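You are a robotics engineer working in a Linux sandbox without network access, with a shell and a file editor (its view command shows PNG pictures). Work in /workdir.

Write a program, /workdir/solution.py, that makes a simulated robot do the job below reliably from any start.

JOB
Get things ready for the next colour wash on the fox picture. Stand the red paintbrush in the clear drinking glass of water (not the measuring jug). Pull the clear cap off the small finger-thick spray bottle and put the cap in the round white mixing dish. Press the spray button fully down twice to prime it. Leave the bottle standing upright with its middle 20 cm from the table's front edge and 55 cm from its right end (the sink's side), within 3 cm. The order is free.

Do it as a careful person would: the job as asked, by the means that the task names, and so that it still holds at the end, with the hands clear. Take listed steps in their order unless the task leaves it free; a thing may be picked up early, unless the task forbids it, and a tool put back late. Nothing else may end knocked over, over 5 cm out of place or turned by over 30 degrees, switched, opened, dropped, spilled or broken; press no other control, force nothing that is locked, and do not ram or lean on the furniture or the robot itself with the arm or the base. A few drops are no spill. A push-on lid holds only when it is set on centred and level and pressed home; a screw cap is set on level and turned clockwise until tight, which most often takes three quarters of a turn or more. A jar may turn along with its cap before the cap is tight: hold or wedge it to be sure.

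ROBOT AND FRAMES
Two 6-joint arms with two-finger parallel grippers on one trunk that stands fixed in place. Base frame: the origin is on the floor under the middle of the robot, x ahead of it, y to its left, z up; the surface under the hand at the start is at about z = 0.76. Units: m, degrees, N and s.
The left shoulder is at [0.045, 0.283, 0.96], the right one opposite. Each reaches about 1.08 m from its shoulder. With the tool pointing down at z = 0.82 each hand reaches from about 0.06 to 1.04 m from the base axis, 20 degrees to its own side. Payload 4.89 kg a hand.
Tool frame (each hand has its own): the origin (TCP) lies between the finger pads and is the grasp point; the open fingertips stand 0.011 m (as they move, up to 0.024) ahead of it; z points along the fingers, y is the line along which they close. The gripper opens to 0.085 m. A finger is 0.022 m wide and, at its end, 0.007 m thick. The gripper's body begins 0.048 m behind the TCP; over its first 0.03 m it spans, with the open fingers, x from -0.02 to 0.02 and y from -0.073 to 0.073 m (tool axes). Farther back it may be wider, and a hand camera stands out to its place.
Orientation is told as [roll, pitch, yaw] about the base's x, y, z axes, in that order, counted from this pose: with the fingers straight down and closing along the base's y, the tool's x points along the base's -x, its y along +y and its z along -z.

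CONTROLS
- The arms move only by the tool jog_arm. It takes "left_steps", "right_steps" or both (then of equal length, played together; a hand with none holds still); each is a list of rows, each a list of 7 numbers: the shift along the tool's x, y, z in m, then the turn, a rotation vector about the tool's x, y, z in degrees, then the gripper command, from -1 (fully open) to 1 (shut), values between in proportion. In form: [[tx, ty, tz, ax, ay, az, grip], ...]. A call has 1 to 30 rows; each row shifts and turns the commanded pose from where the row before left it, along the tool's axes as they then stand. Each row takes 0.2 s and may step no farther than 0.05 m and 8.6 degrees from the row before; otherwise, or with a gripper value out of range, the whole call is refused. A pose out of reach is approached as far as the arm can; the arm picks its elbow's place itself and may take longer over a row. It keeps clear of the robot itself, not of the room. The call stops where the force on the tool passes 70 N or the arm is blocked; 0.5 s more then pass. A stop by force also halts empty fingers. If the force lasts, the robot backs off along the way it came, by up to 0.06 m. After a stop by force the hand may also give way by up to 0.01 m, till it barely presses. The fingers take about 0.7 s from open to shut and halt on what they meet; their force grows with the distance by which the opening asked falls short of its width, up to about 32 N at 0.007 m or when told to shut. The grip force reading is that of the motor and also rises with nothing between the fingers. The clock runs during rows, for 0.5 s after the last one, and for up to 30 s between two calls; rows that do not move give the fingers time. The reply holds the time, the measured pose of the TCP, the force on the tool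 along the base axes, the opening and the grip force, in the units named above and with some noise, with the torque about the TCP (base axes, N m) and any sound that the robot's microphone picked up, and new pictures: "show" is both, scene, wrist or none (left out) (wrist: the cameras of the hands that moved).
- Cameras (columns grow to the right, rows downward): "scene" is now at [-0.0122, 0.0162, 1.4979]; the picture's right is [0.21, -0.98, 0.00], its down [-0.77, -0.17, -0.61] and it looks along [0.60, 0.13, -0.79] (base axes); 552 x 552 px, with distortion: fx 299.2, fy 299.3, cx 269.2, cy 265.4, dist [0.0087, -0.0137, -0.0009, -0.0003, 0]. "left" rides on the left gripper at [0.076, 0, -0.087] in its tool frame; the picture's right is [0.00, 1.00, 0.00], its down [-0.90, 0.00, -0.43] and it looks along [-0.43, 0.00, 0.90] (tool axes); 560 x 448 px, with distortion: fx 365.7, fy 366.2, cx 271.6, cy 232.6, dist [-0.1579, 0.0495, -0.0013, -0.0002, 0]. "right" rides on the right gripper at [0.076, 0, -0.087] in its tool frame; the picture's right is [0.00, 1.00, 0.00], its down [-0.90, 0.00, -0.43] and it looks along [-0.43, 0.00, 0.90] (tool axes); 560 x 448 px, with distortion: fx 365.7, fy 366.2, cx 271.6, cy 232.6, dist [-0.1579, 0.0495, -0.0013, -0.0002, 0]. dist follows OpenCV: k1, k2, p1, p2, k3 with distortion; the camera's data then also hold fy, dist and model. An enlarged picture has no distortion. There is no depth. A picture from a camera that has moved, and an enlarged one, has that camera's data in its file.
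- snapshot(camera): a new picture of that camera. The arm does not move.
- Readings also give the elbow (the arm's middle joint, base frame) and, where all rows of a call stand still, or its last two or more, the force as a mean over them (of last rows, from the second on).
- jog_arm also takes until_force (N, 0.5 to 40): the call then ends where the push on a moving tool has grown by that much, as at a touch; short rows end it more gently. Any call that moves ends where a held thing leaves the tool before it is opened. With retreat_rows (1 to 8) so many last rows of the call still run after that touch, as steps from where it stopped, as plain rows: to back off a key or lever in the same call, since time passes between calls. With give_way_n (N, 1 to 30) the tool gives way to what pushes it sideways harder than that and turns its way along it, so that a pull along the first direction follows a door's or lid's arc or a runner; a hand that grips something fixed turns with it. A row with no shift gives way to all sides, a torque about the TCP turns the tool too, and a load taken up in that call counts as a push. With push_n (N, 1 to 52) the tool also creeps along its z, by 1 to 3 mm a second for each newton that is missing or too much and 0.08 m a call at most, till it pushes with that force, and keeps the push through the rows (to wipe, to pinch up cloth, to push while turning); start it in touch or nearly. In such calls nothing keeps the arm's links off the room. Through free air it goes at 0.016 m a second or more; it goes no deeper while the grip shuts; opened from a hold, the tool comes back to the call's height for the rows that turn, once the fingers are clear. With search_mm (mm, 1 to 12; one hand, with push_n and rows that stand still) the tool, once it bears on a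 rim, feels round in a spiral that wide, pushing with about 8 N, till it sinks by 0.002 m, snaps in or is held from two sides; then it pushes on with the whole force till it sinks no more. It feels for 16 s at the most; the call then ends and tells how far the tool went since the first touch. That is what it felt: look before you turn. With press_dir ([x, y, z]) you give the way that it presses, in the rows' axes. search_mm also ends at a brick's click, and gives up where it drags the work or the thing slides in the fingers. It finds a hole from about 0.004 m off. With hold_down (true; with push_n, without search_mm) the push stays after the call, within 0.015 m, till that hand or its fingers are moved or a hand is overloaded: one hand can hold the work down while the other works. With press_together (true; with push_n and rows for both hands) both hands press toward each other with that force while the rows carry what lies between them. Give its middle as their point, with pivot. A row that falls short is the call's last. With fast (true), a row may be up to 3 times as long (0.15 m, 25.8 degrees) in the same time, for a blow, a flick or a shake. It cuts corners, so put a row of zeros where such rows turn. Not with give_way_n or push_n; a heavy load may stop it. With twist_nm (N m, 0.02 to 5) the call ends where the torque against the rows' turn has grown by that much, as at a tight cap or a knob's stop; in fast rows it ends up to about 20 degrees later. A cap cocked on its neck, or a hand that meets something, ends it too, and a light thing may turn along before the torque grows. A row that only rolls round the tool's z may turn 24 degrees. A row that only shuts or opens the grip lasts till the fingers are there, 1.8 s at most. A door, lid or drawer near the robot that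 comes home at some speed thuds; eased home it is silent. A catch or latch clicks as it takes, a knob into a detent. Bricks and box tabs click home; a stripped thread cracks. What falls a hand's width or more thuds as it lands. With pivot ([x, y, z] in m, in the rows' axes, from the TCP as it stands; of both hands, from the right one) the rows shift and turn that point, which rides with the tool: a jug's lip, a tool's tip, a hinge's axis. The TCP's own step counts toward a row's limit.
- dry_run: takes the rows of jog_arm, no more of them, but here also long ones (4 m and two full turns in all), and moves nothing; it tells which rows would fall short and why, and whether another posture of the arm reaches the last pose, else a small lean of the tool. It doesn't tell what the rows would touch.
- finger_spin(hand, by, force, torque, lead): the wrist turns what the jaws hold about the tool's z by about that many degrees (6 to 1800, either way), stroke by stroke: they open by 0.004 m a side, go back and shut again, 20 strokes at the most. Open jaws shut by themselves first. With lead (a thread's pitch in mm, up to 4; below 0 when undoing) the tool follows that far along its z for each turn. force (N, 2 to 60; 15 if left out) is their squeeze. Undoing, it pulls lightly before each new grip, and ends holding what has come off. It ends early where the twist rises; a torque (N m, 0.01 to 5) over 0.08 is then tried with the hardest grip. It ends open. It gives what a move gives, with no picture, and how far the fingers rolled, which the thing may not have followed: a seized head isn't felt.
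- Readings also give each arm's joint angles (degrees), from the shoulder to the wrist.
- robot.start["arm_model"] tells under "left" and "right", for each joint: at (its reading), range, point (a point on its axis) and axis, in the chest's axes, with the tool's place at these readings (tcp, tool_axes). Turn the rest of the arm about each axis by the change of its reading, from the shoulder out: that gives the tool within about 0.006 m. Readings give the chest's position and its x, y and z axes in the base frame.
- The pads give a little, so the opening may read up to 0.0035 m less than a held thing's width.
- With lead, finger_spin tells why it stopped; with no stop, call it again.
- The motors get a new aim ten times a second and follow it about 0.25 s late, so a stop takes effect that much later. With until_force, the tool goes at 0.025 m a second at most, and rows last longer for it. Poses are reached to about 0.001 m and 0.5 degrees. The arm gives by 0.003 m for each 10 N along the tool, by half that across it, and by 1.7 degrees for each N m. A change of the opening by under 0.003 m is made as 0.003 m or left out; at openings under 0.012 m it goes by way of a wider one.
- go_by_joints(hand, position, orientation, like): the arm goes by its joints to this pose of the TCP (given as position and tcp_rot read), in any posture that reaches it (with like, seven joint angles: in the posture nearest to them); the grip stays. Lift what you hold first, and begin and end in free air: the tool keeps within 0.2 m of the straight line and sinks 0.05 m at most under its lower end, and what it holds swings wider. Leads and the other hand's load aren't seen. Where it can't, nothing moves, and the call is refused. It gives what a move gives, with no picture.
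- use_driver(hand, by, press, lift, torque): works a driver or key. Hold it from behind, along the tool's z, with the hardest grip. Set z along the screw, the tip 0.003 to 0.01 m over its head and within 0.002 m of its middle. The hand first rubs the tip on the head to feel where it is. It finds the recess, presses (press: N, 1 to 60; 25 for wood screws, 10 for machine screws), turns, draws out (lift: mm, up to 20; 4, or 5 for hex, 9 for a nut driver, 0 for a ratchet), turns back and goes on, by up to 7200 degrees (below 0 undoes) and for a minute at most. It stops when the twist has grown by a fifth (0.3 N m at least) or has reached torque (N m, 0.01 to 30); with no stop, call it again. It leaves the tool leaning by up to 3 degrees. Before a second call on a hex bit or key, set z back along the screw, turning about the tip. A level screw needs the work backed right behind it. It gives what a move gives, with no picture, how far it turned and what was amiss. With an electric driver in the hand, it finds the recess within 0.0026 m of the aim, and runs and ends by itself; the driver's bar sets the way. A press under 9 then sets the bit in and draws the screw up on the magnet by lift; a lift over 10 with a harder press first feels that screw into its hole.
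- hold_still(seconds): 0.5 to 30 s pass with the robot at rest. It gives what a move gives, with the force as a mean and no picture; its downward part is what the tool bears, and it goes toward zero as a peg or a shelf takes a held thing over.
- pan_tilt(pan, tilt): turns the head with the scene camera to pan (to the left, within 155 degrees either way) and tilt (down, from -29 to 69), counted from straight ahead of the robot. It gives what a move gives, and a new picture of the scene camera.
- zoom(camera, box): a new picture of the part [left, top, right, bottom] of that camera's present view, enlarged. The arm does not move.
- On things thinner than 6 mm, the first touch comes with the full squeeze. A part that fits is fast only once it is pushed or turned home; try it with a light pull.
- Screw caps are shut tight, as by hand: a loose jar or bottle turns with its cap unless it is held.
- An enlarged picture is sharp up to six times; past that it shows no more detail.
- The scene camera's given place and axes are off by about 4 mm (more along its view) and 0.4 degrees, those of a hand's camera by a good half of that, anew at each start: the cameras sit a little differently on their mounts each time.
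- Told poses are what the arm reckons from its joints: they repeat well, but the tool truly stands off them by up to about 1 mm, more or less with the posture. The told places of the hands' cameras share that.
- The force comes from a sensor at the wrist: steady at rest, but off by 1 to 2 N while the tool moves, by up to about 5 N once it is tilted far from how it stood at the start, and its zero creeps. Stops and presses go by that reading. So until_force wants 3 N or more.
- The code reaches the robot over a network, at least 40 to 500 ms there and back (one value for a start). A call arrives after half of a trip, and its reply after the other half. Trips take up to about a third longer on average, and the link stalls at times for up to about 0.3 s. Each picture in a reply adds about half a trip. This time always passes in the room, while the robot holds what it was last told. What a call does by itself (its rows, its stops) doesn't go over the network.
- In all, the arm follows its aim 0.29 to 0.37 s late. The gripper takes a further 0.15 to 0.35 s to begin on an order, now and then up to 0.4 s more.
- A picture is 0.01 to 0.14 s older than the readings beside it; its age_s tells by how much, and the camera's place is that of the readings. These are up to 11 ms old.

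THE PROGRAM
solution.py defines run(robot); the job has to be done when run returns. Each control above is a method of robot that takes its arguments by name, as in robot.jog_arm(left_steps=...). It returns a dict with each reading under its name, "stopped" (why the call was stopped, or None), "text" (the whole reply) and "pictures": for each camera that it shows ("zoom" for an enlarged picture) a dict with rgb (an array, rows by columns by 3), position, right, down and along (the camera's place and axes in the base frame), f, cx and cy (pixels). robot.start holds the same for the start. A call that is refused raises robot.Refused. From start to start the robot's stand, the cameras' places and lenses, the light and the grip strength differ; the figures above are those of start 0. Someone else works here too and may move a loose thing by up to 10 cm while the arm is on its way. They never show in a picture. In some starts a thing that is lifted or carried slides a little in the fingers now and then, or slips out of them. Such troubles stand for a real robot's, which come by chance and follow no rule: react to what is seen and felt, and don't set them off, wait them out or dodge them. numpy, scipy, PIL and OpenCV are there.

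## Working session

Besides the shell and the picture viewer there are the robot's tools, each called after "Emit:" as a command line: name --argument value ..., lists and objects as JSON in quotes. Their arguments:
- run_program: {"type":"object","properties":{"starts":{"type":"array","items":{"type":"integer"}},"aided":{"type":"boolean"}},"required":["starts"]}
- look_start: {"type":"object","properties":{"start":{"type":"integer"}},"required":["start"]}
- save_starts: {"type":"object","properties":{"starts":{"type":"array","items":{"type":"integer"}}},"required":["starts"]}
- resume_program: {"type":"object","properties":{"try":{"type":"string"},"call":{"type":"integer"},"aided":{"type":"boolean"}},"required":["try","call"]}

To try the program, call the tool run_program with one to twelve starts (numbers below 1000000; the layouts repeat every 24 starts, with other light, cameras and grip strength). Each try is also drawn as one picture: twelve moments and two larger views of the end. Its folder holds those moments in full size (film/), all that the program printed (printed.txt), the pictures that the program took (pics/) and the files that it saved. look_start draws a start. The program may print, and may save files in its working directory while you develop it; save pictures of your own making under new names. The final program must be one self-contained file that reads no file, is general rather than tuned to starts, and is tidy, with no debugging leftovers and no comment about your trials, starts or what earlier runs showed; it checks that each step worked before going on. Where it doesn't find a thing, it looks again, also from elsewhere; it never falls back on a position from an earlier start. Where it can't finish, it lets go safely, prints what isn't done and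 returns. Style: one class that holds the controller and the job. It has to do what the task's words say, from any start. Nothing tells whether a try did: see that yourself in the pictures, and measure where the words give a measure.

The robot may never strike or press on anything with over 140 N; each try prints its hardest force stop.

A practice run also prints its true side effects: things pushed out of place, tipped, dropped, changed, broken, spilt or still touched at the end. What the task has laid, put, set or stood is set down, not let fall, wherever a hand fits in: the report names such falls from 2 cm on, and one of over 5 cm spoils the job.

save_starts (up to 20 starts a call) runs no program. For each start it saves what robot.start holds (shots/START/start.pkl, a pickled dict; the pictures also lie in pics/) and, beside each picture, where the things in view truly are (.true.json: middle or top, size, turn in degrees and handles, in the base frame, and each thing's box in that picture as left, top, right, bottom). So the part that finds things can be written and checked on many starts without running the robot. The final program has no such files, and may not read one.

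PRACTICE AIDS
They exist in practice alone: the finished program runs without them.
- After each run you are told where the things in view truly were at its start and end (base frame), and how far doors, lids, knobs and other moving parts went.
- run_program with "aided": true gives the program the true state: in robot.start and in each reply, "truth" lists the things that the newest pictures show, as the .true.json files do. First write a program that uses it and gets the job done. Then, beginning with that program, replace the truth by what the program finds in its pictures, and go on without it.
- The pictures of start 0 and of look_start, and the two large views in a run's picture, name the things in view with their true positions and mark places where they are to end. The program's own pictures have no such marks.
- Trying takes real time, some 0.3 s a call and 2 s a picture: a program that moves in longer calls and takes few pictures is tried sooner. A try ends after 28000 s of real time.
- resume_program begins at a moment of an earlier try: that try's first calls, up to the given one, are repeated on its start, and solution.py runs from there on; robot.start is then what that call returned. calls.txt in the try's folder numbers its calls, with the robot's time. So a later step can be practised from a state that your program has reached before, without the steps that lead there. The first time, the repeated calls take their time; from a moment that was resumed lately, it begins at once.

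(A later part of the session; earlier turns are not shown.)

Emit:
run_program --starts '[2,3,4,5,6,7,8,9]' --aided true

```text
start 2: the program ran to its end; ended at 114 s after 74 calls; force stops 0; side effects: atomiser/cap tipped; picture: runs/009_start2/film.png
truly, at the start (base frame, m): red paintbrush middle [0.563, 0.083, 0.764], turned -57.0 degrees; water glass middle [0.79, 0.011, 0.817], turned -90.0 degrees; small spray bottle middle [0.772, -0.082, 0.798], turned -90.0 degrees; spray button middle [0.772, -0.082, 0.841], slid to -0.0 (shut 0.0, open 0.005); table front top [0.345, 0.1, 0.76], turned -90.0 degrees; scarlet felt pen middle [0.674, 0.322, 0.764], turned -157.0 degrees; dark red pen cap middle [0.635, 0.312, 0.764], turned -146.0 degrees; salmon pen cap middle [0.677, 0.343, 0.764], turned -145.0 degrees; dark red felt pen middle [0.674, 0.254, 0.764], turned -146.0 degrees; salmon felt pen middle [0.716, 0.285, 0.764], turned -145.0 degrees; clear ruler middle [0.612, 0.305, 0.761], turned -60.0 degrees; scarlet pen cap middle [0.646, 0.387, 0.764], turned -157.0 degrees; orange felt pen middle [0.732, 0.224, 0.764], turned 28.0 degrees; blank card middle [0.585, -0.2, 0.76], turned -93.0 degrees; plum felt pen middle [0.806, 0.333, 0.766], turned 128.0 degrees; violet felt pen middle [0.813, 0.324, 0.766], turned 128.0 degrees
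truly, at the end (base frame, m): red paintbrush middle [0.797, -0.013, 0.856], turned 15.0 degrees; water glass middle [0.79, 0.011, 0.817], turned -90.0 degrees; small spray bottle middle [0.419, -0.052, 0.798], turned -90.0 degrees; spray button middle [0.419, -0.052, 0.841], slid to -0.0 (shut 0.0, open 0.005); table front top [0.345, 0.1, 0.76], turned -90.0 degrees; fineliner middle [0.787, 0.078, 0.765], turned 150.0 degrees; fineliner cap middle [0.813, 0.12, 0.765], turned 150.0 degrees; eraser middle [0.811, 0.156, 0.765], turned -52.0 degrees; orange pen cap middle [0.765, 0.162, 0.764], turned 28.0 degrees; painted fox card middle [0.68, 0.12, 0.76], turned -92.0 degrees; orange felt pen middle [0.732, 0.224, 0.764], turned 28.0 degrees; black felt pen middle [0.906, 0.205, 0.766], turned 128.0 degrees; brown felt pen middle [0.9, 0.213, 0.766], turned 128.0 degrees; ochre felt pen middle [0.893, 0.222, 0.766], turned 128.0 degrees; yellow felt pen middle [0.886, 0.23, 0.766], turned 128.0 degrees; lime felt pen middle [0.88, 0.239, 0.766], turned 128.0 degrees
truly, parts that move: spray button slides from 0 (shut) to 5 (open) mm: -0 at the start, -0 to -0 on the way, -0 at the end
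 0.4207 -0.0494  0.8658] err [ 0.7  0.6 11.2] F [-5.5, -3.9, 28.2] w 0.0 26.3 
r press t 73.0 at [ 0.4205 -0.0494  0.8652] err [ 0.5  0.6 14.6] F [-4.7, -4.2, 34.3] w 0.0 25.8 
r press t 74.3 at [ 0.4207 -0.0491  0.8652] err [ 0.7  0.9 18.6] F [-6.6, -5.8, 45.0] w 0.0 26.6 
r  t 76.5 at [ 0.4197 -0.0495  0.8784] err [-0.3  0.5  0.4] F [0.0, -0.3, -0.2] w 0.0 28.5 
r  t 77.6 at [ 0.4194 -0.0497  0.9504] err [-0.6  0.3  0.4] F [-0.1, 0.0, 0.1] w 0.0 28.7 
l jaw 0.06 t 79.8 w 0.0605 0.0 F [-0.9, -0.1, -1.3] None
l  t 81.5 at [0.4203 0.021  0.8663] err [ 0.3  0.3 -1.4] F [-0.9, 0.2, -1.0] w 0.0605 0.1 
r  t 84.8 at [ 0.5221 -0.2002  1.1135] err [-0.6  0.1  0.6] F [-0.4, 0.1, 0.1] w 0.0 29.3 
l jaw 0.035 t 86.3 w 0.0355 0.0 F [-0.5, -0.2, -0.6] None
l  t 90.7 at [0.5225 0.0835 0.9295] err [-0.5  0.5 -0.5] F [-0.7, 0.1, -0.5] w 0.0355 0.0 
   TRUE red paintbrush [0.563, 0.083, 0.764] -57.0 91
l  t 92.4 at [0.5289 0.0622 0.8237] err [-0.6  1.  -0.8] F [0.2, -0.1, 0.0] w 0.0355 0.0 
   TRUE red paintbrush [0.563, 0.083, 0.764] -57.0 91
l jaw 0.02 t 94.1 w 0.0203 0.0 F [-0.2, 0.2, 0.2] None
l  t 96.4 at [0.529  0.0621 0.7846] err [-0.5  0.9  0.1] F [-0.2, 0.7, 2.0] w 0.0203 0.0 
l jaw 0.0 t 97.7 w 0.0067 34.6 F [-0.6, 0.7, 3.7] None
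   TRUE red paintbrush [0.563, 0.084, 0.764] -57.0 91
l  t 99.8 at [0.5295 0.062  0.8336] err [ 0.   0.8 -0.9] F [0.9, 0.6, -0.9] w 0.0067 35.3 
   TRUE red paintbrush [0.563, 0.084, 0.813] -57.0 91
l carry t 102.3 at [0.5995 0.0612 0.9596] err [-0.5  0.2 -0.4] F [-0.7, 0.3, -0.6] w 0.0067 34.9 
l carry t 105.0 at [ 0.7941 -0.0012  1.0312] err [-0.3  0.3 -0.6] F [-1.8, 0.5, -2.3] w 0.0067 35.0 
   TRUE red paintbrush [0.796, -0.008, 0.986] 15.0 19
   TRUE water glass [0.79, 0.011, 0.817] -90.0 0
l  t 106.3 at [ 0.7942 -0.0011  1.0308] err [-0.2  0.4 -1. ] F [-1.9, 0.9, -2.2] w 0.0067 35.0 
l  t 108.0 at [ 0.7941 -0.0011  0.931 ] err [-0.3  0.4 -0.8] F [-2.2, 0.5, -1.9] w 0.0067 35.1 
   TRUE red paintbrush [0.796, -0.008, 0.886] 15.0 19
   TRUE water glass [0.79, 0.011, 0.817] -90.0 0
l  t 110.9 at [ 7.941e-01 -9.000e-04  9.041e-01] err [-0.3  0.6 -0.7] F [-1.2, 0.8, -2.3] w 0.0067 34.6 
   TRUE red paintbrush [0.795, -0.008, 0.859] 15.0 19
   TRUE water glass [0.79, 0.011, 0.817] -90.0 0
l jaw 0.03 t 112.6 w 0.0301 0.0 F [-1.1, 0.8, -2.2] None
l  t 114.1 at [0.7747 0.0728 0.9285] err [-0.   0.8 -1.1] F [-1.1, 0.3, -2.6] w 0.0301 0.1 
   TRUE red paintbrush [0.797, -0.013, 0.856] 15.0 23
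   TRUE water glass [0.79, 0.011, 0.817] -90.0 0

start 3: the program ran to its end; ended at 121 s after 74 calls; force stops 0; side effects: none; picture: runs/009_start3/film.png
truly, at the start (base frame, m): red paintbrush middle [0.563, 0.133, 0.764], turned -57.0 degrees; water glass middle [0.79, 0.061, 0.817], turned -90.0 degrees; small spray bottle middle [0.772, -0.032, 0.798], turned -90.0 degrees; spray button middle [0.772, -0.032, 0.841], slid to -0.0 (shut 0.0, open 0.005); table front top [0.345, 0.15, 0.76], turned -90.0 degrees; clear ruler middle [0.612, 0.355, 0.761], turned -60.0 degrees; dark red pen cap middle [0.635, 0.362, 0.764], turned -146.0 degrees; dark red felt pen middle [0.674, 0.304, 0.764], turned -146.0 degrees; blank card middle [0.585, -0.15, 0.76], turned -93.0 degrees; scarlet felt pen middle [0.674, 0.372, 0.764], turned -157.0 degrees; salmon pen cap middle [0.677, 0.393, 0.764], turned -145.0 degrees; salmon felt pen middle [0.716, 0.335, 0.764], turned -145.0 degrees; scarlet pen cap middle [0.646, 0.437, 0.764], turned -157.0 degrees; orange felt pen middle [0.732, 0.274, 0.764], turned 28.0 degrees; painted fox card middle [0.68, 0.17, 0.76], turned -92.0 degrees; pencil middle [0.49, 0.48, 0.764], turned -87.0 degrees
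truly, at the end (base frame, m): red paintbrush middle [0.797, 0.042, 0.852], turned 13.0 degrees; water glass middle [0.79, 0.061, 0.817], turned -90.0 degrees; small spray bottle middle [0.419, -0.003, 0.798], turned -90.0 degrees; spray button middle [0.419, -0.003, 0.841], slid to -0.0 (shut 0.0, open 0.005); table front top [0.345, 0.15, 0.76], turned -90.0 degrees; fineliner middle [0.787, 0.128, 0.765], turned 150.0 degrees; fineliner cap middle [0.813, 0.17, 0.765], turned 150.0 degrees; eraser middle [0.811, 0.206, 0.765], turned -52.0 degrees; orange pen cap middle [0.765, 0.212, 0.764], turned 28.0 degrees; painted fox card middle [0.68, 0.17, 0.76], turned -92.0 degrees; orange felt pen middle [0.732, 0.274, 0.764], turned 28.0 degrees; black felt pen middle [0.906, 0.255, 0.766], turned 128.0 degrees; brown felt pen middle [0.9, 0.263, 0.766], turned 128.0 degrees; ochre felt pen middle [0.893, 0.272, 0.766], turned 128.0 degrees; yellow felt pen middle [0.886, 0.28, 0.766], turned 128.0 degrees; lime felt pen middle [0.88, 0.289, 0.766], turned 128.0 degrees
truly, parts that move: spray button slides from 0 (shut) to 5 (open) mm: -0 at the start, -0 to 5 on the way, -0 at the end
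01 1.000e-04 8.654e-01] err [ 0.3  0.1 10.7] F [-2.3, -3.0, 24.6] w 0.0 22.4 
r press t 76.9 at [4.204e-01 3.000e-04 8.653e-01] err [ 0.4  0.3 14.6] F [-3.7, -4.5, 34.5] w 0.0 22.3 
r press t 78.3 at [4.208e-01 7.000e-04 8.652e-01] err [ 0.8  0.7 18.5] F [-6.4, -6.0, 45.1] w 0.0 21.5 
r  t 80.6 at [4.197e-01 3.000e-04 8.786e-01] err [-0.3  0.3  0.6] F [0.9, 0.8, -0.1] w 0.0 23.3 
r  t 81.8 at [ 4.194e-01 -1.000e-04  9.503e-01] err [-0.6 -0.1  0.3] F [-0.2, 0.4, -0.2] w 0.0 22.6 
l jaw 0.06 t 84.0 w 0.0595 0.0 F [0.6, -1.6, -3.4] None
l  t 85.8 at [0.4193 0.0705 0.8673] err [-0.7 -0.2 -0.4] F [0.5, -1.8, -3.9] w 0.0595 0.1 
r  t 89.1 at [ 0.5275 -0.1862  1.1139] err [-0.3  0.4  1.4] F [-0.3, 1.0, 1.1] w 0.0 23.2 
l jaw 0.035 t 90.5 w 0.0355 0.0 F [0.4, -1.7, -3.7] None
l  t 95.0 at [0.5225 0.1334 0.9291] err [-0.5  0.4 -0.9] F [-0.6, -0.7, 0.7] w 0.0355 0.1 
   TRUE red paintbrush [0.563, 0.133, 0.764] -57.0 91
l  t 96.9 at [0.5286 0.1118 0.8242] err [-0.9  0.6 -0.3] F [0.3, 0.1, 0.6] w 0.0355 0.0 
   TRUE red paintbrush [0.563, 0.133, 0.764] -57.0 91
l jaw 0.02 t 98.8 w 0.0195 0.1 F [0.3, 0.0, 0.5] None
l  t 101.3 at [0.5288 0.1121 0.784 ] err [-0.7  0.9 -0.5] F [-0.2, -0.3, 1.2] w 0.0195 0.1 
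l jaw 0.0 t 102.9 w 0.0067 31.3 F [-0.4, -0.4, 0.9] None
   TRUE red paintbrush [0.563, 0.134, 0.764] -57.0 91
l  t 105.2 at [0.5287 0.1121 0.8336] err [-0.8  0.9 -0.9] F [-0.6, 0.2, 0.2] w 0.0067 31.2 
   TRUE red paintbrush [0.563, 0.134, 0.814] -57.0 91
l carry t 107.9 at [0.6    0.1111 0.9589] err [ 0.   0.1 -1.1] F [-0.1, -0.6, -0.1] w 0.0067 31.3 
l carry t 110.7 at [0.795  0.0485 1.0302] err [ 0.5  0.8 -1.6] F [-0.3, -2.2, -5.0] w 0.0067 31.2 
   TRUE red paintbrush [0.797, 0.042, 0.986] 15.0 19
   TRUE water glass [0.79, 0.061, 0.817] -90.0 0
l  t 112.2 at [0.7949 0.0483 1.03  ] err [ 0.4  0.6 -1.8] F [0.0, -2.1, -4.9] w 0.0067 31.6 
l  t 114.1 at [0.7951 0.0481 0.9306] err [ 0.6  0.4 -1.2] F [0.6, -2.3, -4.2] w 0.0067 31.1 
   TRUE red paintbrush [0.797, 0.042, 0.886] 15.0 19
   TRUE water glass [0.79, 0.061, 0.817] -90.0 0
l  t 117.2 at [0.795  0.0481 0.9034] err [ 0.5  0.4 -1.4] F [0.9, -2.2, -4.6] w 0.0067 31.1 
   TRUE red paintbrush [0.797, 0.042, 0.859] 15.0 19
   TRUE water glass [0.79, 0.061, 0.817] -90.0 0
l jaw 0.03 t 119.0 w 0.03 0.0 F [0.9, -2.2, -4.6] None
l  t 120.7 at [0.7744 0.1214 0.9283] err [-0.4  0.2 -1.2] F [1.3, -2.7, -4.9] w 0.03 0.0 
   TRUE red paintbrush [0.797, 0.042, 0.852] 13.0 29
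   TRUE water glass [0.79, 0.061, 0.817] -90.0 0

start 4: the program ran to its end; ended at 122 s after 73 calls; force stops 0; side effects: none; picture: runs/009_start4/film.png
truly, at the start (base frame, m): red paintbrush middle [0.563, 0.033, 0.764], turned -57.0 degrees; water glass middle [0.79, -0.039, 0.817], turned -90.0 degrees; small spray bottle middle [0.772, -0.132, 0.798], turned -90.0 degrees; spray button middle [0.772, -0.132, 0.841], slid to -0.0 (shut 0.0, open 0.005); table front top [0.345, 0.05, 0.76], turned -90.0 degrees; red paint pan middle [0.715, -0.318, 0.766], turned -10.0 degrees; mixing dish middle [0.75, -0.42, 0.769], turned -90.0 degrees; painted fox card middle [0.68, 0.07, 0.76], turned -92.0 degrees; dark red felt pen middle [0.674, 0.204, 0.764], turned -146.0 degrees; yellow paint pan middle [0.715, -0.28, 0.766], turned -50.0 degrees; green paint pan middle [0.755, -0.318, 0.766], turned 110.0 degrees; clear ruler middle [0.612, 0.255, 0.761], turned -60.0 degrees; dark red pen cap middle [0.635, 0.262, 0.764], turned -146.0 degrees; paint tin middle [0.735, -0.28, 0.766], turned -90.0 degrees; blue paint pan middle [0.755, -0.28, 0.766], turned 70.0 degrees; blank card middle [0.585, -0.25, 0.76], turned -93.0 degrees
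truly, at the end (base frame, m): red paintbrush middle [0.797, -0.063, 0.857], turned 24.0 degrees; water glass middle [0.79, -0.039, 0.817], turned -90.0 degrees; small spray bottle middle [0.42, -0.101, 0.798], turned -90.0 degrees; table front top [0.345, 0.05, 0.76], turned -90.0 degrees; fineliner middle [0.787, 0.028, 0.765], turned 150.0 degrees; fineliner cap middle [0.813, 0.07, 0.765], turned 150.0 degrees; eraser middle [0.811, 0.106, 0.765], turned -52.0 degrees; orange pen cap middle [0.765, 0.112, 0.764], turned 28.0 degrees; painted fox card middle [0.68, 0.07, 0.76], turned -92.0 degrees; orange felt pen middle [0.732, 0.174, 0.764], turned 28.0 degrees; black felt pen middle [0.906, 0.155, 0.766], turned 128.0 degrees; brown felt pen middle [0.9, 0.163, 0.766], turned 128.0 degrees; ochre felt pen middle [0.893, 0.172, 0.766], turned 128.0 degrees; yellow felt pen middle [0.886, 0.18, 0.766], turned 128.0 degrees; lime felt pen middle [0.88, 0.189, 0.766], turned 128.0 degrees; pine green felt pen middle [0.873, 0.197, 0.766], turned 128.0 degrees
truly, parts that move: spray button slides from 0 (shut) to 5 (open) mm: -0 at the start, -0 to 5 on the way, -0 at the end
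ess t 76.7 at [ 0.4204 -0.0999  0.8647] err [ 0.4  0.1 10.6] F [-5.0, -1.0, 26.1] w 0.0 22.7 
r press t 78.2 at [ 0.4206 -0.1     0.8646] err [ 0.6 -0.  14.5] F [-7.6, -1.7, 36.5] w 0.0 22.8 
r  t 80.2 at [ 0.4199 -0.1003  0.8785] err [-0.1 -0.3  0.5] F [0.2, -0.1, -0.2] w 0.0 26.5 
r  t 81.5 at [ 0.4197 -0.1004  0.951 ] err [-0.3 -0.4  1. ] F [0.2, 0.1, -0.1] w 0.0 26.2 
l jaw 0.06 t 83.2 w 0.0605 0.0 F [-1.5, 0.0, 0.0] None
l  t 85.1 at [ 0.4191 -0.0292  0.8675] err [-0.9  0.1 -0.2] F [-1.1, -0.3, -0.3] w 0.0605 0.1 
r  t 88.5 at [ 0.6342 -0.401   1.146 ] err [-0.5 -1.9  0.8] F [0.0, -0.2, 0.2] w 0.0 26.6 
l jaw 0.035 t 90.0 w 0.0352 0.1 F [-1.3, -0.5, -0.4] None
l  t 94.4 at [0.5222 0.0346 0.9297] err [-0.8  1.6 -0.3] F [-0.2, 0.2, -0.1] w 0.0352 0.0 
   TRUE red paintbrush [0.563, 0.033, 0.764] -57.0 91
l  t 96.5 at [0.5286 0.0126 0.8245] err [-0.9  1.4  0. ] F [-0.2, 0.8, 0.0] w 0.0352 0.1 
   TRUE red paintbrush [0.563, 0.033, 0.764] -57.0 91
l jaw 0.02 t 98.4 w 0.0205 0.0 F [0.0, 0.8, -0.1] None
l  t 101.2 at [0.5292 0.0124 0.784 ] err [-0.3  1.2 -0.5] F [0.5, 0.1, 0.1] w 0.0205 0.1 stopped in row 5 (left hand): the force on the tool changed by as much as was asked; the c
l jaw 0.0 t 102.7 w 0.0067 32.4 F [0.0, 0.8, 1.4] None
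   TRUE red paintbrush [0.563, 0.034, 0.764] -57.0 91
l  t 105.2 at [0.529  0.0113 0.8348] err [-0.5  0.1  0.3] F [0.7, 0.2, 0.2] w 0.0067 31.8 
   TRUE red paintbrush [0.562, 0.033, 0.814] -57.0 91
l carry t 108.1 at [0.5993 0.0107 0.96  ] err [-0.7 -0.3  0. ] F [0.4, 0.3, -0.4] w 0.0067 32.3 
l carry t 111.0 at [ 0.793  -0.0525  1.0323] err [-1.3 -0.3  0.9] F [-2.3, 0.3, -0.3] w 0.0067 32.3 
   TRUE red paintbrush [0.795, -0.059, 0.988] 19.0 19
   TRUE water glass [0.79, -0.039, 0.817] -90.0 0
l  t 112.9 at [ 0.7933 -0.0526  1.0318] err [-1.  -0.4  0.4] F [-2.0, -0.1, -0.2] w 0.0067 32.1 
l  t 114.8 at [ 0.7935 -0.0524  0.9326] err [-0.8 -0.2  1.2] F [-1.8, 0.1, -0.5] w 0.0067 31.9 
   TRUE red paintbrush [0.795, -0.059, 0.888] 24.0 19
   TRUE water glass [0.79, -0.039, 0.817] -90.0 0
l  t 118.1 at [ 0.7939 -0.0519  0.905 ] err [-0.4  0.3  0.6] F [-1.2, 0.4, -0.1] w 0.0067 31.6 
   TRUE red paintbrush [0.795, -0.058, 0.861] 24.0 19
   TRUE water glass [0.79, -0.039, 0.817] -90.0 0
l jaw 0.03 t 120.2 w 0.03 0.1 F [-1.2, 0.2, 0.2] None
l  t 121.9 at [0.7739 0.0221 0.9298] err [-0.7  0.8  0.7] F [-1.7, -0.9, -0.6] w 0.03 0.0 
   TRUE red paintbrush [0.797, -0.063, 0.857] 24.0 22
   TRUE water glass [0.79, -0.039, 0.817] -90.0 0

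start 5: the program ran to its end; ended at 140 s after 74 calls; force stops 0; side effects: none; picture: runs/009_start5/film.png
truly, at the start (base frame, m): red paintbrush middle [0.563, 0.083, 0.764], turned -57.0 degrees; water glass middle [0.79, 0.011, 0.817], turned -90.0 degrees; small spray bottle middle [0.772, -0.082, 0.798], turned -90.0 degrees; spray button middle [0.772, -0.082, 0.841], slid to -0.0 (shut 0.0, open 0.005); table front top [0.345, 0.1, 0.76], turned -90.0 degrees; clear ruler middle [0.612, 0.305, 0.761], turned -60.0 degrees; dark red pen cap middle [0.635, 0.312, 0.764], turned -146.0 degrees; dark red felt pen middle [0.674, 0.254, 0.764], turned -146.0 degrees; scarlet felt pen middle [0.674, 0.322, 0.764], turned -157.0 degrees; salmon pen cap middle [0.677, 0.343, 0.764], turned -145.0 degrees; salmon felt pen middle [0.716, 0.285, 0.764], turned -145.0 degrees; orange felt pen middle [0.732, 0.224, 0.764], turned 28.0 degrees; painted fox card middle [0.68, 0.12, 0.76], turned -92.0 degrees; scarlet pen cap middle [0.646, 0.387, 0.764], turned -157.0 degrees; blank card middle [0.585, -0.2, 0.76], turned -93.0 degrees; orange pen cap middle [0.765, 0.162, 0.764], turned 28.0 degrees
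truly, at the end (base frame, m): red paintbrush middle [0.798, -0.013, 0.856], turned 14.0 degrees; water glass middle [0.79, 0.011, 0.817], turned -90.0 degrees; small spray bottle middle [0.42, -0.054, 0.798], turned -90.0 degrees; spray button middle [0.42, -0.054, 0.841], slid to -0.0 (shut 0.0, open 0.005); table front top [0.345, 0.1, 0.76], turned -90.0 degrees; fineliner middle [0.787, 0.078, 0.765], turned 150.0 degrees; fineliner cap middle [0.813, 0.12, 0.765], turned 150.0 degrees; eraser middle [0.811, 0.156, 0.765], turned -52.0 degrees; orange pen cap middle [0.765, 0.162, 0.764], turned 28.0 degrees; painted fox card middle [0.68, 0.12, 0.76], turned -92.0 degrees; orange felt pen middle [0.732, 0.224, 0.764], turned 28.0 degrees; black felt pen middle [0.906, 0.205, 0.766], turned 128.0 degrees; brown felt pen middle [0.9, 0.213, 0.766], turned 128.0 degrees; ochre felt pen middle [0.893, 0.222, 0.766], turned 128.0 degrees; yellow felt pen middle [0.886, 0.23, 0.766], turned 128.0 degrees; lime felt pen middle [0.88, 0.239, 0.766], turned 128.0 degrees
truly, parts that move: spray button slides from 0 (shut) to 5 (open) mm: -0 at the start, -0 to 5 on the way, -0 at the end
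  0.8651] err [ 0.5  0.4 10.3] F [-5.2, -1.4, 25.6] w 0.0 28.2 
r press t 88.8 at [ 0.4207 -0.0495  0.865 ] err [ 0.7  0.5 14.2] F [-6.8, -1.8, 34.9] w 0.0 28.9 
r press t 90.5 at [ 0.4205 -0.0494  0.8649] err [ 0.5  0.6 18.1] F [-7.2, -3.0, 45.4] w 0.0 29.0 
r  t 93.0 at [ 0.4199 -0.0504  0.8786] err [-0.1 -0.4  0.6] F [0.1, -0.1, 0.5] w 0.0 27.9 
r  t 94.5 at [ 0.4193 -0.0506  0.951 ] err [-0.7 -0.6  1. ] F [0.0, 0.2, 0.1] w 0.0 27.6 
l jaw 0.06 t 96.3 w 0.0605 0.1 F [-0.7, -1.2, -1.4] None
l  t 98.4 at [0.4201 0.021  0.8676] err [ 0.1  0.3 -0.1] F [-0.9, -1.4, -1.6] w 0.0605 0.1 
r  t 102.1 at [ 0.5662 -0.2791  1.1487] err [-0.2 -1.3  1. ] F [-0.1, 0.7, -0.3] w 0.0 27.7 
l jaw 0.035 t 103.8 w 0.0355 0.0 F [-0.9, -1.8, -1.7] None
l  t 108.4 at [0.5229 0.0831 0.9294] err [-0.1  0.1 -0.6] F [-0.6, 0.3, -0.8] w 0.0355 0.1 
   TRUE red paintbrush [0.563, 0.083, 0.764] -57.0 91
l  t 111.0 at [0.5297 0.0614 0.8236] err [ 0.2  0.2 -0.9] F [0.0, 0.2, -0.5] w 0.0355 0.0 
   TRUE red paintbrush [0.563, 0.083, 0.764] -57.0 91
l jaw 0.02 t 113.4 w 0.0204 0.0 F [-0.1, 0.3, -0.5] None
l  t 116.0 at [0.5297 0.0615 0.7844] err [ 0.2  0.3 -0.1] F [-0.2, 0.3, -0.5] w 0.0204 0.0 
l jaw 0.0 t 117.7 w 0.0067 38.0 F [0.1, 0.6, -0.4] None
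   TRUE red paintbrush [0.563, 0.084, 0.764] -57.0 91
l  t 120.6 at [0.5297 0.0617 0.8339] err [ 0.2  0.5 -0.6] F [0.2, 0.6, -0.8] w 0.0067 38.5 
   TRUE red paintbrush [0.563, 0.084, 0.813] -57.0 91
l carry t 124.0 at [0.6005 0.0612 0.9593] err [ 0.5  0.2 -0.7] F [-0.5, 0.5, -0.7] w 0.0067 38.4 
l carry t 127.0 at [ 7.9560e-01 -9.0000e-04  1.0304e+00] err [ 0.7  0.8 -1.2] F [-3.0, -1.2, -1.1] w 0.0067 38.0 
   TRUE red paintbrush [0.797, -0.008, 0.986] 15.0 19
   TRUE water glass [0.79, 0.011, 0.817] -90.0 0
l  t 129.5 at [ 0.7951 -0.0015  1.0306] err [ 0.2  0.2 -1. ] F [-3.0, -0.9, -1.7] w 0.0067 37.4 
l  t 131.6 at [ 0.7952 -0.0016  0.9304] err [ 0.3  0.1 -1.2] F [-1.8, -1.4, -1.4] w 0.0067 38.2 
   TRUE red paintbrush [0.797, -0.008, 0.886] 15.0 19
   TRUE water glass [0.79, 0.011, 0.817] -90.0 0
l  t 135.3 at [ 0.7951 -0.0014  0.9034] err [ 0.2  0.3 -1.2] F [-2.5, -1.6, -0.9] w 0.0067 37.7 
   TRUE red paintbrush [0.797, -0.008, 0.858] 15.0 19
   TRUE water glass [0.79, 0.011, 0.817] -90.0 0
l jaw 0.03 t 137.7 w 0.03 0.0 F [-2.5, -1.5, -1.1] None
l  t 139.5 at [0.7751 0.0728 0.928 ] err [-0.1  1.  -1.3] F [-2.6, -1.5, -1.1] w 0.03 0.0 
   TRUE red paintbrush [0.798, -0.013, 0.856] 14.0 22
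   TRUE water glass [0.79, 0.011, 0.817] -90.0 0

start 6: the program ran to its end; ended at 115 s after 74 calls; force stops 0; side effects: none; picture: runs/009_start6/film.png
truly, at the start (base frame, m): red paintbrush middle [0.563, 0.133, 0.764], turned -57.0 degrees; water glass middle [0.79, 0.061, 0.817], turned -90.0 degrees; small spray bottle middle [0.772, -0.032, 0.798], turned -90.0 degrees; table front top [0.345, 0.15, 0.76], turned -90.0 degrees; blank card middle [0.585, -0.15, 0.76], turned -93.0 degrees; clear ruler middle [0.612, 0.355, 0.761], turned -60.0 degrees; dark red felt pen middle [0.674, 0.304, 0.764], turned -146.0 degrees; dark red pen cap middle [0.635, 0.362, 0.764], turned -146.0 degrees; painted fox card middle [0.68, 0.17, 0.76], turned -92.0 degrees
truly, at the end (base frame, m): red paintbrush middle [0.797, 0.037, 0.856], turned 13.0 degrees; water glass middle [0.79, 0.061, 0.817], turned -90.0 degrees; small spray bottle middle [0.42, -0.004, 0.798], turned -90.0 degrees; spray button middle [0.42, -0.004, 0.841], slid to -0.0 (shut 0.0, open 0.005); table front top [0.345, 0.15, 0.76], turned -90.0 degrees; fineliner middle [0.787, 0.128, 0.765], turned 150.0 degrees; fineliner cap middle [0.813, 0.17, 0.765], turned 150.0 degrees; eraser middle [0.811, 0.206, 0.765], turned -52.0 degrees; orange pen cap middle [0.765, 0.212, 0.764], turned 28.0 degrees; painted fox card middle [0.68, 0.17, 0.76], turned -92.0 degrees; orange felt pen middle [0.732, 0.274, 0.764], turned 28.0 degrees; black felt pen middle [0.906, 0.255, 0.766], turned 128.0 degrees; brown felt pen middle [0.9, 0.263, 0.766], turned 128.0 degrees; ochre felt pen middle [0.893, 0.272, 0.766], turned 128.0 degrees; yellow felt pen middle [0.886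, 0.28, 0.766], turned 128.0 degrees; lime felt pen middle [0.88, 0.289, 0.766], turned 128.0 degrees
truly, parts that move: spray button slides from 0 (shut) to 5 (open) mm: -0 at the start, -0 to -0 on the way, -0 at the end
.6 
r press t 73.9 at [4.201e-01 7.000e-04 8.654e-01] err [ 0.1  0.7 14.3] F [-5.6, -3.0, 34.1] w 0.0 24.0 
r press t 75.3 at [0.4203 0.0009 0.8653] err [ 0.3  0.9 18.2] F [-7.3, -4.1, 43.5] w 0.0 24.2 
r  t 77.4 at [ 4.203e-01 -1.000e-04  8.786e-01] err [ 0.3 -0.1  0.6] F [0.4, -0.4, -0.1] w 0.0 24.9 
r  t 78.7 at [ 4.200e-01 -3.000e-04  9.506e-01] err [ 0.  -0.3  0.6] F [0.0, -0.1, 0.5] w 0.0 24.4 
l jaw 0.06 t 80.2 w 0.0605 0.0 F [0.1, 0.6, 0.0] None
l  t 82.0 at [0.4205 0.0709 0.8664] err [ 0.5  0.2 -1.3] F [-0.9, 0.4, -0.2] w 0.0605 0.1 
r  t 85.4 at [ 0.5181 -0.2153  1.1791] err [ 0.6  1.  -0.2] F [0.0, 0.1, 0.5] w 0.0 24.7 
l jaw 0.035 t 87.0 w 0.0357 0.1 F [-0.7, 0.0, 0.1] None
l  t 91.3 at [0.5235 0.134  0.9289] err [ 0.5  1.  -1.1] F [-0.8, -0.3, -0.9] w 0.0357 0.1 
   TRUE red paintbrush [0.563, 0.133, 0.764] -57.0 91
l  t 93.0 at [0.53   0.1116 0.8227] err [ 0.5  0.4 -1.8] F [0.0, -0.3, 0.4] w 0.0357 0.3 
   TRUE red paintbrush [0.563, 0.133, 0.764] -57.0 91
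l jaw 0.02 t 94.4 w 0.0196 0.1 F [-1.1, 0.2, 0.1] None
l  t 97.0 at [0.5298 0.1116 0.7841] err [ 0.3  0.4 -0.4] F [0.2, -0.1, 0.4] w 0.0196 0.2 stopped in row 5 (left hand): the force on the tool changed by as much as was asked; the c
l jaw 0.0 t 98.6 w 0.0066 32.9 F [-0.4, -0.3, 0.7] None
   TRUE red paintbrush [0.563, 0.134, 0.764] -57.0 91
l  t 100.7 at [0.5293 0.1118 0.8344] err [-0.2  0.6 -0.1] F [0.1, -0.9, -0.5] w 0.0066 33.4 
   TRUE red paintbrush [0.563, 0.133, 0.814] -57.0 91
l carry t 103.5 at [0.5992 0.1109 0.9602] err [-0.8 -0.1  0.2] F [-1.0, 0.0, -0.4] w 0.0066 33.1 
l carry t 106.2 at [0.7944 0.0465 1.0316] err [-0.3 -1.1  0.4] F [-0.7, 0.5, -0.1] w 0.0066 33.6 
   TRUE red paintbrush [0.796, 0.04, 0.987] 15.0 19
   TRUE water glass [0.79, 0.061, 0.817] -90.0 0
l  t 107.5 at [0.7944 0.0464 1.0312] err [-0.3 -1.2 -0. ] F [-0.6, 1.0, 0.3] w 0.0066 33.3 
l  t 109.2 at [0.7947 0.0465 0.9313] err [ 0.  -1.1  0.1] F [-0.1, 0.7, 0.9] w 0.0066 33.0 
   TRUE red paintbrush [0.796, 0.04, 0.887] 15.0 19
   TRUE water glass [0.79, 0.061, 0.817] -90.0 0
l  t 112.2 at [0.7942 0.0467 0.9043] err [-0.5 -0.9  0.1] F [-0.4, 0.6, 1.1] w 0.0066 32.7 
   TRUE red paintbrush [0.796, 0.04, 0.86] 15.0 19
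   TRUE water glass [0.79, 0.061, 0.817] -90.0 0
l jaw 0.03 t 113.7 w 0.0301 0.0 F [-0.8, 0.4, 1.0] None
l  t 115.3 at [0.7741 0.1207 0.9288] err [-0.9 -0.4 -0.1] F [-0.4, 0.1, 0.1] w 0.0301 0.0 
   TRUE red paintbrush [0.797, 0.037, 0.856] 13.0 22
   TRUE water glass [0.79, 0.061, 0.817] -90.0 0

start 7: the program ran to its end; ended at 132 s after 72 calls; force stops 0; side effects: none; picture: runs/009_start7/film.png
truly, at the start (base frame, m): red paintbrush middle [0.563, 0.033, 0.764], turned -57.0 degrees; water glass middle [0.79, -0.039, 0.817], turned -90.0 degrees; small spray bottle middle [0.772, -0.132, 0.798], turned -90.0 degrees; spray button middle [0.772, -0.132, 0.841], slid to -0.0 (shut 0.0, open 0.005); table front top [0.345, 0.05, 0.76], turned -90.0 degrees; blank card middle [0.585, -0.25, 0.76], turned -93.0 degrees; spray bottle cap middle [0.772, -0.132, 0.837], turned -90.0 degrees; yellow paint pan middle [0.715, -0.28, 0.766], turned -50.0 degrees; red paint pan middle [0.715, -0.318, 0.766], turned -10.0 degrees; orange paint pan middle [0.715, -0.242, 0.766], turned -90.0 degrees; paint tin middle [0.735, -0.28, 0.766], turned -90.0 degrees; blue paint pan middle [0.755, -0.28, 0.766], turned 70.0 degrees; green paint pan middle [0.755, -0.318, 0.766], turned 110.0 degrees; brown paint pan middle [0.755, -0.242, 0.766], turned 30.0 degrees; mixing dish middle [0.75, -0.42, 0.769], turned -90.0 degrees; clear ruler middle [0.612, 0.255, 0.761], turned -60.0 degrees
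truly, at the end (base frame, m): red paintbrush middle [0.798, -0.057, 0.852], turned 14.0 degrees; water glass middle [0.79, -0.039, 0.817], turned -90.0 degrees; small spray bottle middle [0.42, -0.102, 0.798], turned -90.0 degrees; table front top [0.345, 0.05, 0.76], turned -90.0 degrees; fineliner middle [0.787, 0.028, 0.765], turned 150.0 degrees; fineliner cap middle [0.813, 0.07, 0.765], turned 150.0 degrees; eraser middle [0.811, 0.106, 0.765], turned -52.0 degrees; orange pen cap middle [0.765, 0.112, 0.764], turned 28.0 degrees; painted fox card middle [0.68, 0.07, 0.76], turned -92.0 degrees; orange felt pen middle [0.732, 0.174, 0.764], turned 28.0 degrees; black felt pen middle [0.906, 0.155, 0.766], turned 128.0 degrees; brown felt pen middle [0.9, 0.163, 0.766], turned 128.0 degrees; ochre felt pen middle [0.893, 0.172, 0.766], turned 128.0 degrees; yellow felt pen middle [0.886, 0.18, 0.766], turned 128.0 degrees; lime felt pen middle [0.88, 0.189, 0.766], turned 128.0 degrees; pine green felt pen middle [0.873, 0.197, 0.766], turned 128.0 degrees
truly, parts that move: spray button slides from 0 (shut) to 5 (open) mm: -0 at the start, -0 to 5 on the way, -0 at the end
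2.0 at [ 0.4201 -0.0997  0.865 ] err [ 0.1  0.3 11.1] F [-4.0, -0.5, 26.5] w 0.0 28.7 
r press t 83.6 at [ 0.4202 -0.0996  0.8645] err [ 0.2  0.4 14.6] F [-6.1, -1.6, 36.1] w 0.0 29.4 
r  t 85.8 at [ 0.4202 -0.1002  0.8786] err [ 0.2 -0.2  0.6] F [-0.2, -0.5, -0.3] w 0.0 27.6 
r  t 87.2 at [ 0.4195 -0.1001  0.9508] err [-0.5 -0.1  0.8] F [-0.4, -0.3, -0.1] w 0.0 27.7 
l jaw 0.06 t 89.0 w 0.0608 0.0 F [-1.1, -0.6, 1.7] None
l  t 91.0 at [ 0.4198 -0.0294  0.867 ] err [-0.2 -0.1 -0.7] F [-1.2, -0.1, 0.6] w 0.0608 0.0 
r  t 94.6 at [ 0.5852 -0.2843  1.1109] err [0.9 0.3 1.4] F [-0.7, 0.4, 0.1] w 0.0 27.8 
l jaw 0.035 t 96.4 w 0.0349 0.1 F [-1.2, -0.1, 0.5] None
l  t 101.0 at [0.5224 0.0334 0.93  ] err [-0.6  0.4  0. ] F [-0.2, -0.5, -0.4] w 0.0349 0.0 
   TRUE red paintbrush [0.563, 0.033, 0.764] -57.0 91
l  t 103.4 at [0.5296 0.0111 0.8242] err [ 0.1 -0.1 -0.3] F [0.5, 0.5, 0.1] w 0.0349 0.0 
   TRUE red paintbrush [0.563, 0.033, 0.764] -57.0 91
l jaw 0.02 t 105.6 w 0.0194 0.0 F [0.6, 0.1, -0.3] None
l  t 108.5 at [0.5298 0.0115 0.7845] err [0.3 0.3 0. ] F [0.2, -1.1, 0.8] w 0.0194 0.0 stopped in row 5 (left hand): the force on the tool changed by as much as was asked; the c
l jaw 0.0 t 110.1 w 0.0068 38.2 F [0.4, -1.2, 0.6] None
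   TRUE red paintbrush [0.563, 0.034, 0.764] -57.0 91
l  t 112.9 at [0.5296 0.0117 0.8343] err [ 0.1  0.5 -0.2] F [0.9, -0.4, -1.2] w 0.0068 38.2 
   TRUE red paintbrush [0.562, 0.034, 0.813] -57.0 91
l carry t 116.1 at [0.5998 0.0117 0.9597] err [-0.2  0.7 -0.3] F [0.4, -0.8, -0.8] w 0.0068 38.0 
l carry t 119.1 at [ 0.7956 -0.0501  1.0312] err [ 0.5  0.7 -0.4] F [-2.0, -1.3, 0.6] w 0.0068 38.1 
   TRUE red paintbrush [0.798, -0.057, 0.986] 15.0 19
   TRUE water glass [0.79, -0.039, 0.817] -90.0 0
l  t 121.5 at [ 0.7957 -0.0502  1.0309] err [ 0.6  0.6 -0.7] F [-1.8, -0.9, 0.4] w 0.0068 37.4 
l  t 123.5 at [ 0.7957 -0.0503  0.9313] err [ 0.6  0.5 -0.3] F [-0.9, -1.4, 0.7] w 0.0068 37.9 
   TRUE red paintbrush [0.797, -0.057, 0.886] 15.0 19
   TRUE water glass [0.79, -0.039, 0.817] -90.0 0
l  t 127.1 at [ 0.7953 -0.0502  0.904 ] err [ 0.2  0.6 -0.6] F [-1.3, -1.3, 1.1] w 0.0068 38.0 
   TRUE red paintbrush [0.797, -0.057, 0.859] 15.0 19
   TRUE water glass [0.79, -0.039, 0.817] -90.0 0
l jaw 0.03 t 129.6 w 0.0299 0.0 F [-1.3, -1.3, 1.4] None
l  t 131.3 at [0.7759 0.0237 0.9285] err [ 0.5  1.  -0.9] F [-0.7, -1.1, 1.4] w 0.0299 0.0 
   TRUE red paintbrush [0.798, -0.057, 0.852] 14.0 29
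   TRUE water glass [0.79, -0.039, 0.817] -90.0 0

start 8: the program ran to its end; ended at 112 s after 74 calls; force stops 0; side effects: none; picture: runs/009_start8/film.png
truly, at the start (base frame, m): red paintbrush middle [0.563, 0.083, 0.764], turned -57.0 degrees; water glass middle [0.79, 0.011, 0.817], turned -90.0 degrees; small spray bottle middle [0.772, -0.082, 0.798], turned -90.0 degrees; table front top [0.345, 0.1, 0.76], turned -90.0 degrees; blank card middle [0.585, -0.2, 0.76], turned -93.0 degrees; red paint pan middle [0.715, -0.268, 0.766], turned -10.0 degrees; yellow paint pan middle [0.715, -0.23, 0.766], turned -50.0 degrees; orange paint pan middle [0.715, -0.192, 0.766], turned -90.0 degrees; paper ball middle [0.53, -0.53, 0.775], turned -70.0 degrees; painted fox card middle [0.68, 0.12, 0.76], turned -92.0 degrees; dark red felt pen middle [0.674, 0.254, 0.764], turned -146.0 degrees; clear ruler middle [0.612, 0.305, 0.761], turned -60.0 degrees; paint tin middle [0.735, -0.23, 0.766], turned -90.0 degrees; dark red pen cap middle [0.635, 0.312, 0.764], turned -146.0 degrees; green paint pan middle [0.755, -0.268, 0.766], turned 110.0 degrees; spray bottle cap middle [0.772, -0.082, 0.837], turned -90.0 degrees
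truly, at the end (base frame, m): red paintbrush middle [0.796, -0.008, 0.852], turned 14.0 degrees; water glass middle [0.79, 0.011, 0.817], turned -90.0 degrees; small spray bottle middle [0.418, -0.051, 0.798], turned -90.0 degrees; spray button middle [0.418, -0.051, 0.841], slid to -0.0 (shut 0.0, open 0.005); table front top [0.345, 0.1, 0.76], turned -90.0 degrees; fineliner middle [0.787, 0.078, 0.765], turned 150.0 degrees; fineliner cap middle [0.813, 0.12, 0.765], turned 150.0 degrees; eraser middle [0.811, 0.156, 0.765], turned -52.0 degrees; orange pen cap middle [0.765, 0.162, 0.764], turned 28.0 degrees; painted fox card middle [0.68, 0.12, 0.76], turned -92.0 degrees; orange felt pen middle [0.732, 0.224, 0.764], turned 28.0 degrees; black felt pen middle [0.906, 0.205, 0.766], turned 128.0 degrees; brown felt pen middle [0.9, 0.213, 0.766], turned 128.0 degrees; ochre felt pen middle [0.893, 0.222, 0.766], turned 128.0 degrees; yellow felt pen middle [0.886, 0.23, 0.766], turned 128.0 degrees; lime felt pen middle [0.88, 0.239, 0.766], turned 128.0 degrees
truly, parts that move: spray button slides from 0 (shut) to 5 (open) mm: -0 at the start, -0 to -0 on the way, -0 at the end
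.4 
r press t 71.4 at [ 0.4205 -0.0497  0.8649] err [ 0.5  0.3 14.4] F [-7.1, -2.2, 34.6] w 0.0 27.9 
r press t 72.7 at [ 0.4205 -0.0495  0.8649] err [ 0.5  0.5 18.4] F [-7.3, -3.5, 44.6] w 0.0 27.9 
r  t 74.8 at [ 0.4199 -0.0501  0.8786] err [-0.1 -0.1  0.6] F [0.8, 0.0, -0.5] w 0.0 26.9 
r  t 75.9 at [ 0.4194 -0.0503  0.9511] err [-0.6 -0.3  1.1] F [0.3, 0.0, -0.3] w 0.0 26.9 
l jaw 0.06 t 78.1 w 0.06 0.0 F [-3.6, 0.1, -1.7] None
l  t 79.8 at [0.419  0.0207 0.8664] err [-1.  -0.  -1.3] F [-4.3, -1.3, -1.8] w 0.06 0.2 
r  t 83.0 at [ 0.4875 -0.2766  1.1202] err [0.3 0.2 0.7] F [0.1, 0.2, -0.8] w 0.0 26.8 
l jaw 0.035 t 84.3 w 0.0348 0.1 F [-4.4, -1.2, -1.9] None
l  t 88.6 at [0.5215 0.0834 0.9292] err [-1.5  0.4 -0.8] F [-0.7, 0.7, -0.4] w 0.0348 0.1 
   TRUE red paintbrush [0.563, 0.083, 0.764] -57.0 91
l  t 90.3 at [0.5285 0.0617 0.8231] err [-1.   0.5 -1.4] F [-0.2, 0.2, 0.3] w 0.0348 0.1 
   TRUE red paintbrush [0.563, 0.083, 0.764] -57.0 91
l jaw 0.02 t 91.7 w 0.0199 0.1 F [0.0, 0.4, 0.4] None
l  t 94.3 at [0.5287 0.0616 0.7845] err [-0.8  0.4  0. ] F [-0.3, 0.5, 0.6] w 0.0199 0.0 stopped in row 5 (left hand): the force on the tool changed by as much as was asked; the c
l jaw 0.0 t 95.6 w 0.0067 37.0 F [-0.2, 1.0, 0.8] None
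   TRUE red paintbrush [0.562, 0.084, 0.764] -57.0 91
l  t 97.7 at [0.5297 0.0615 0.8341] err [ 0.2  0.3 -0.4] F [-0.2, 0.6, -0.6] w 0.0067 37.0 
   TRUE red paintbrush [0.563, 0.085, 0.813] -57.0 91
l carry t 100.1 at [0.5997 0.0614 0.9601] err [-0.3  0.4  0.1] F [-0.2, 0.0, -0.6] w 0.0067 37.1 
l carry t 103.0 at [ 0.7942 -0.002   1.0321] err [-0.5  0.1 -0.2] F [-6.2, -0.8, -4.2] w 0.0067 37.3 
   TRUE red paintbrush [0.796, -0.008, 0.987] 15.0 19
   TRUE water glass [0.79, 0.011, 0.817] -90.0 0
l  t 104.2 at [ 0.7944 -0.0023  1.032 ] err [-0.3 -0.2 -0.3] F [-5.8, -0.9, -4.4] w 0.0067 36.9 
l  t 106.0 at [ 0.7942 -0.002   0.9319] err [-0.5  0.1 -0.4] F [-6.3, -1.5, -4.2] w 0.0067 36.8 
   TRUE red paintbrush [0.796, -0.008, 0.886] 15.0 19
   TRUE water glass [0.79, 0.011, 0.817] -90.0 0
l  t 108.8 at [ 0.7947 -0.0022  0.9049] err [ 0.  -0.1 -0.4] F [-5.7, -1.4, -4.4] w 0.0067 36.8 
   TRUE red paintbrush [0.796, -0.008, 0.859] 15.0 19
   TRUE water glass [0.79, 0.011, 0.817] -90.0 0
l jaw 0.03 t 110.3 w 0.03 0.0 F [-6.0, -1.1, -4.2] None
l  t 111.8 at [0.7743 0.0714 0.9298] err [-0.7 -0.  -0.2] F [-5.4, -1.9, -4.7] w 0.03 0.0 
   TRUE red paintbrush [0.796, -0.008, 0.852] 14.0 29
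   TRUE water glass [0.79, 0.011, 0.817] -90.0 0

start 9: the program ran to its end; ended at 120 s after 74 calls; force stops 0; side effects: none; picture: runs/009_start9/film.png
truly, at the start (base frame, m): red paintbrush middle [0.563, 0.033, 0.764], turned -57.0 degrees; water glass middle [0.79, -0.039, 0.817], turned -90.0 degrees; small spray bottle middle [0.772, -0.132, 0.798], turned -90.0 degrees; spray button middle [0.772, -0.132, 0.841], slid to -0.0 (shut 0.0, open 0.005); table front top [0.345, 0.05, 0.76], turned -90.0 degrees; dark red felt pen middle [0.674, 0.204, 0.764], turned -146.0 degrees; clear ruler middle [0.612, 0.255, 0.761], turned -60.0 degrees; painted fox card middle [0.68, 0.07, 0.76], turned -92.0 degrees; dark red pen cap middle [0.635, 0.262, 0.764], turned -146.0 degrees; orange felt pen middle [0.732, 0.174, 0.764], turned 28.0 degrees; scarlet felt pen middle [0.673, 0.272, 0.764], turned -157.0 degrees; salmon felt pen middle [0.716, 0.235, 0.764], turned -145.0 degrees; salmon pen cap middle [0.677, 0.293, 0.764], turned -145.0 degrees; blank card middle [0.585, -0.25, 0.76], turned -93.0 degrees; orange pen cap middle [0.765, 0.112, 0.764], turned 28.0 degrees; scarlet pen cap middle [0.646, 0.337, 0.764], turned -157.0 degrees
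truly, at the end (base frame, m): red paintbrush middle [0.798, -0.063, 0.857], turned 16.0 degrees; water glass middle [0.79, -0.039, 0.817], turned -90.0 degrees; small spray bottle middle [0.422, -0.1, 0.798], turned -94.0 degrees; spray button middle [0.422, -0.1, 0.841], slid to -0.0 (shut 0.0, open 0.005); table front top [0.345, 0.05, 0.76], turned -90.0 degrees; fineliner middle [0.787, 0.028, 0.765], turned 150.0 degrees; fineliner cap middle [0.813, 0.07, 0.765], turned 150.0 degrees; eraser middle [0.811, 0.106, 0.765], turned -52.0 degrees; orange pen cap middle [0.765, 0.112, 0.764], turned 28.0 degrees; painted fox card middle [0.68, 0.07, 0.76], turned -92.0 degrees; orange felt pen middle [0.732, 0.174, 0.764], turned 28.0 degrees; black felt pen middle [0.906, 0.155, 0.766], turned 128.0 degrees; brown felt pen middle [0.9, 0.163, 0.766], turned 128.0 degrees; ochre felt pen middle [0.893, 0.172, 0.766], turned 128.0 degrees; yellow felt pen middle [0.886, 0.18, 0.766], turned 128.0 degrees; lime felt pen middle [0.88, 0.189, 0.766], turned 128.0 degrees
truly, parts that move: spray button slides from 0 (shut) to 5 (open) mm: -0 at the start, -0 to 5 on the way, -0 at the end
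w 0.0 33.3 
r press t 76.2 at [ 0.4203 -0.1004  0.8648] err [ 0.3 -0.4 12.6] F [-4.5, -3.9, 32.0] w 0.0 33.9 
r press t 77.6 at [ 0.4206 -0.1002  0.8647] err [ 0.6 -0.2 16.5] F [-6.1, -4.8, 39.5] w 0.0 33.6 
r  t 79.6 at [ 0.4192 -0.0998  0.8786] err [-0.8  0.2  0.6] F [-0.2, -0.4, 0.2] w 0.0 31.1 
r  t 80.9 at [ 0.4183 -0.1001  0.9509] err [-1.7 -0.1  0.9] F [-0.1, 0.0, 0.0] w 0.0 31.0 
l jaw 0.06 t 82.5 w 0.0601 0.1 F [-0.9, 0.0, -2.5] None
l  t 84.3 at [ 0.4198 -0.0291  0.866 ] err [-0.2  0.2 -1.7] F [-0.6, -0.3, -3.1] w 0.0601 0.1 
r  t 87.5 at [ 0.517  -0.2937  1.1694] err [-0.7  1.8  2.8] F [0.0, 0.0, -0.4] w 0.0 31.1 
l jaw 0.035 t 88.9 w 0.0348 0.0 F [-1.1, -0.2, -2.5] None
l  t 93.3 at [0.5227 0.0335 0.9282] err [-0.3  0.5 -1.8] F [0.2, 0.1, -0.1] w 0.0348 0.1 
   TRUE red paintbrush [0.563, 0.033, 0.764] -57.0 91
l  t 95.3 at [0.5291 0.0116 0.8231] err [-0.4  0.4 -1.4] F [0.1, -0.2, 0.2] w 0.0348 0.0 
   TRUE red paintbrush [0.563, 0.033, 0.764] -57.0 91
l jaw 0.02 t 97.1 w 0.02 0.0 F [0.1, 0.0, -0.1] None
l  t 99.8 at [0.5293 0.0118 0.7841] err [-0.2  0.6 -0.4] F [0.2, -0.1, 1.1] w 0.02 0.0 stopped in row 5 (left hand): the force on the tool changed by as much as was asked; the c
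l jaw 0.0 t 101.4 w 0.0068 43.7 F [0.1, -0.1, 1.0] None
   TRUE red paintbrush [0.563, 0.034, 0.764] -57.0 91
l  t 103.7 at [0.5296 0.0113 0.8348] err [0.1 0.1 0.3] F [0.2, 0.2, 0.0] w 0.0068 43.1 
   TRUE red paintbrush [0.563, 0.033, 0.814] -57.0 91
l carry t 106.5 at [0.6006 0.0118 0.96  ] err [0.6 0.8 0. ] F [0.3, -0.1, 0.2] w 0.0068 42.3 
l carry t 109.4 at [ 0.7949 -0.0509  1.0321] err [-0.   0.7  0.4] F [-2.0, 0.9, -3.0] w 0.0068 43.0 
   TRUE red paintbrush [0.797, -0.058, 0.987] 17.0 19
   TRUE water glass [0.79, -0.039, 0.817] -90.0 0
l  t 111.1 at [ 0.795  -0.051   1.0317] err [0.1 0.6 0. ] F [-1.4, 0.8, -3.4] w 0.0068 43.4 
l  t 112.9 at [ 0.7951 -0.052   0.9323] err [ 0.2 -0.4  0.6] F [-1.6, 0.6, -3.0] w 0.0068 42.8 
   TRUE red paintbrush [0.797, -0.059, 0.888] 17.0 19
   TRUE water glass [0.79, -0.039, 0.817] -90.0 0
l  t 116.0 at [ 0.7951 -0.0518  0.9047] err [ 0.2 -0.2  0. ] F [-1.3, 0.5, -2.7] w 0.0068 42.7 
   TRUE red paintbrush [0.797, -0.059, 0.861] 17.0 19
   TRUE water glass [0.79, -0.039, 0.817] -90.0 0
l jaw 0.03 t 117.9 w 0.03 0.0 F [-1.3, 0.1, -2.6] None
l  t 119.6 at [0.7755 0.0224 0.9295] err [0.3 0.5 0.1] F [-1.2, 0.4, -3.2] w 0.03 0.0 
   TRUE red paintbrush [0.798, -0.063, 0.857] 16.0 21
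   TRUE water glass [0.79, -0.039, 0.817] -90.0 0
```

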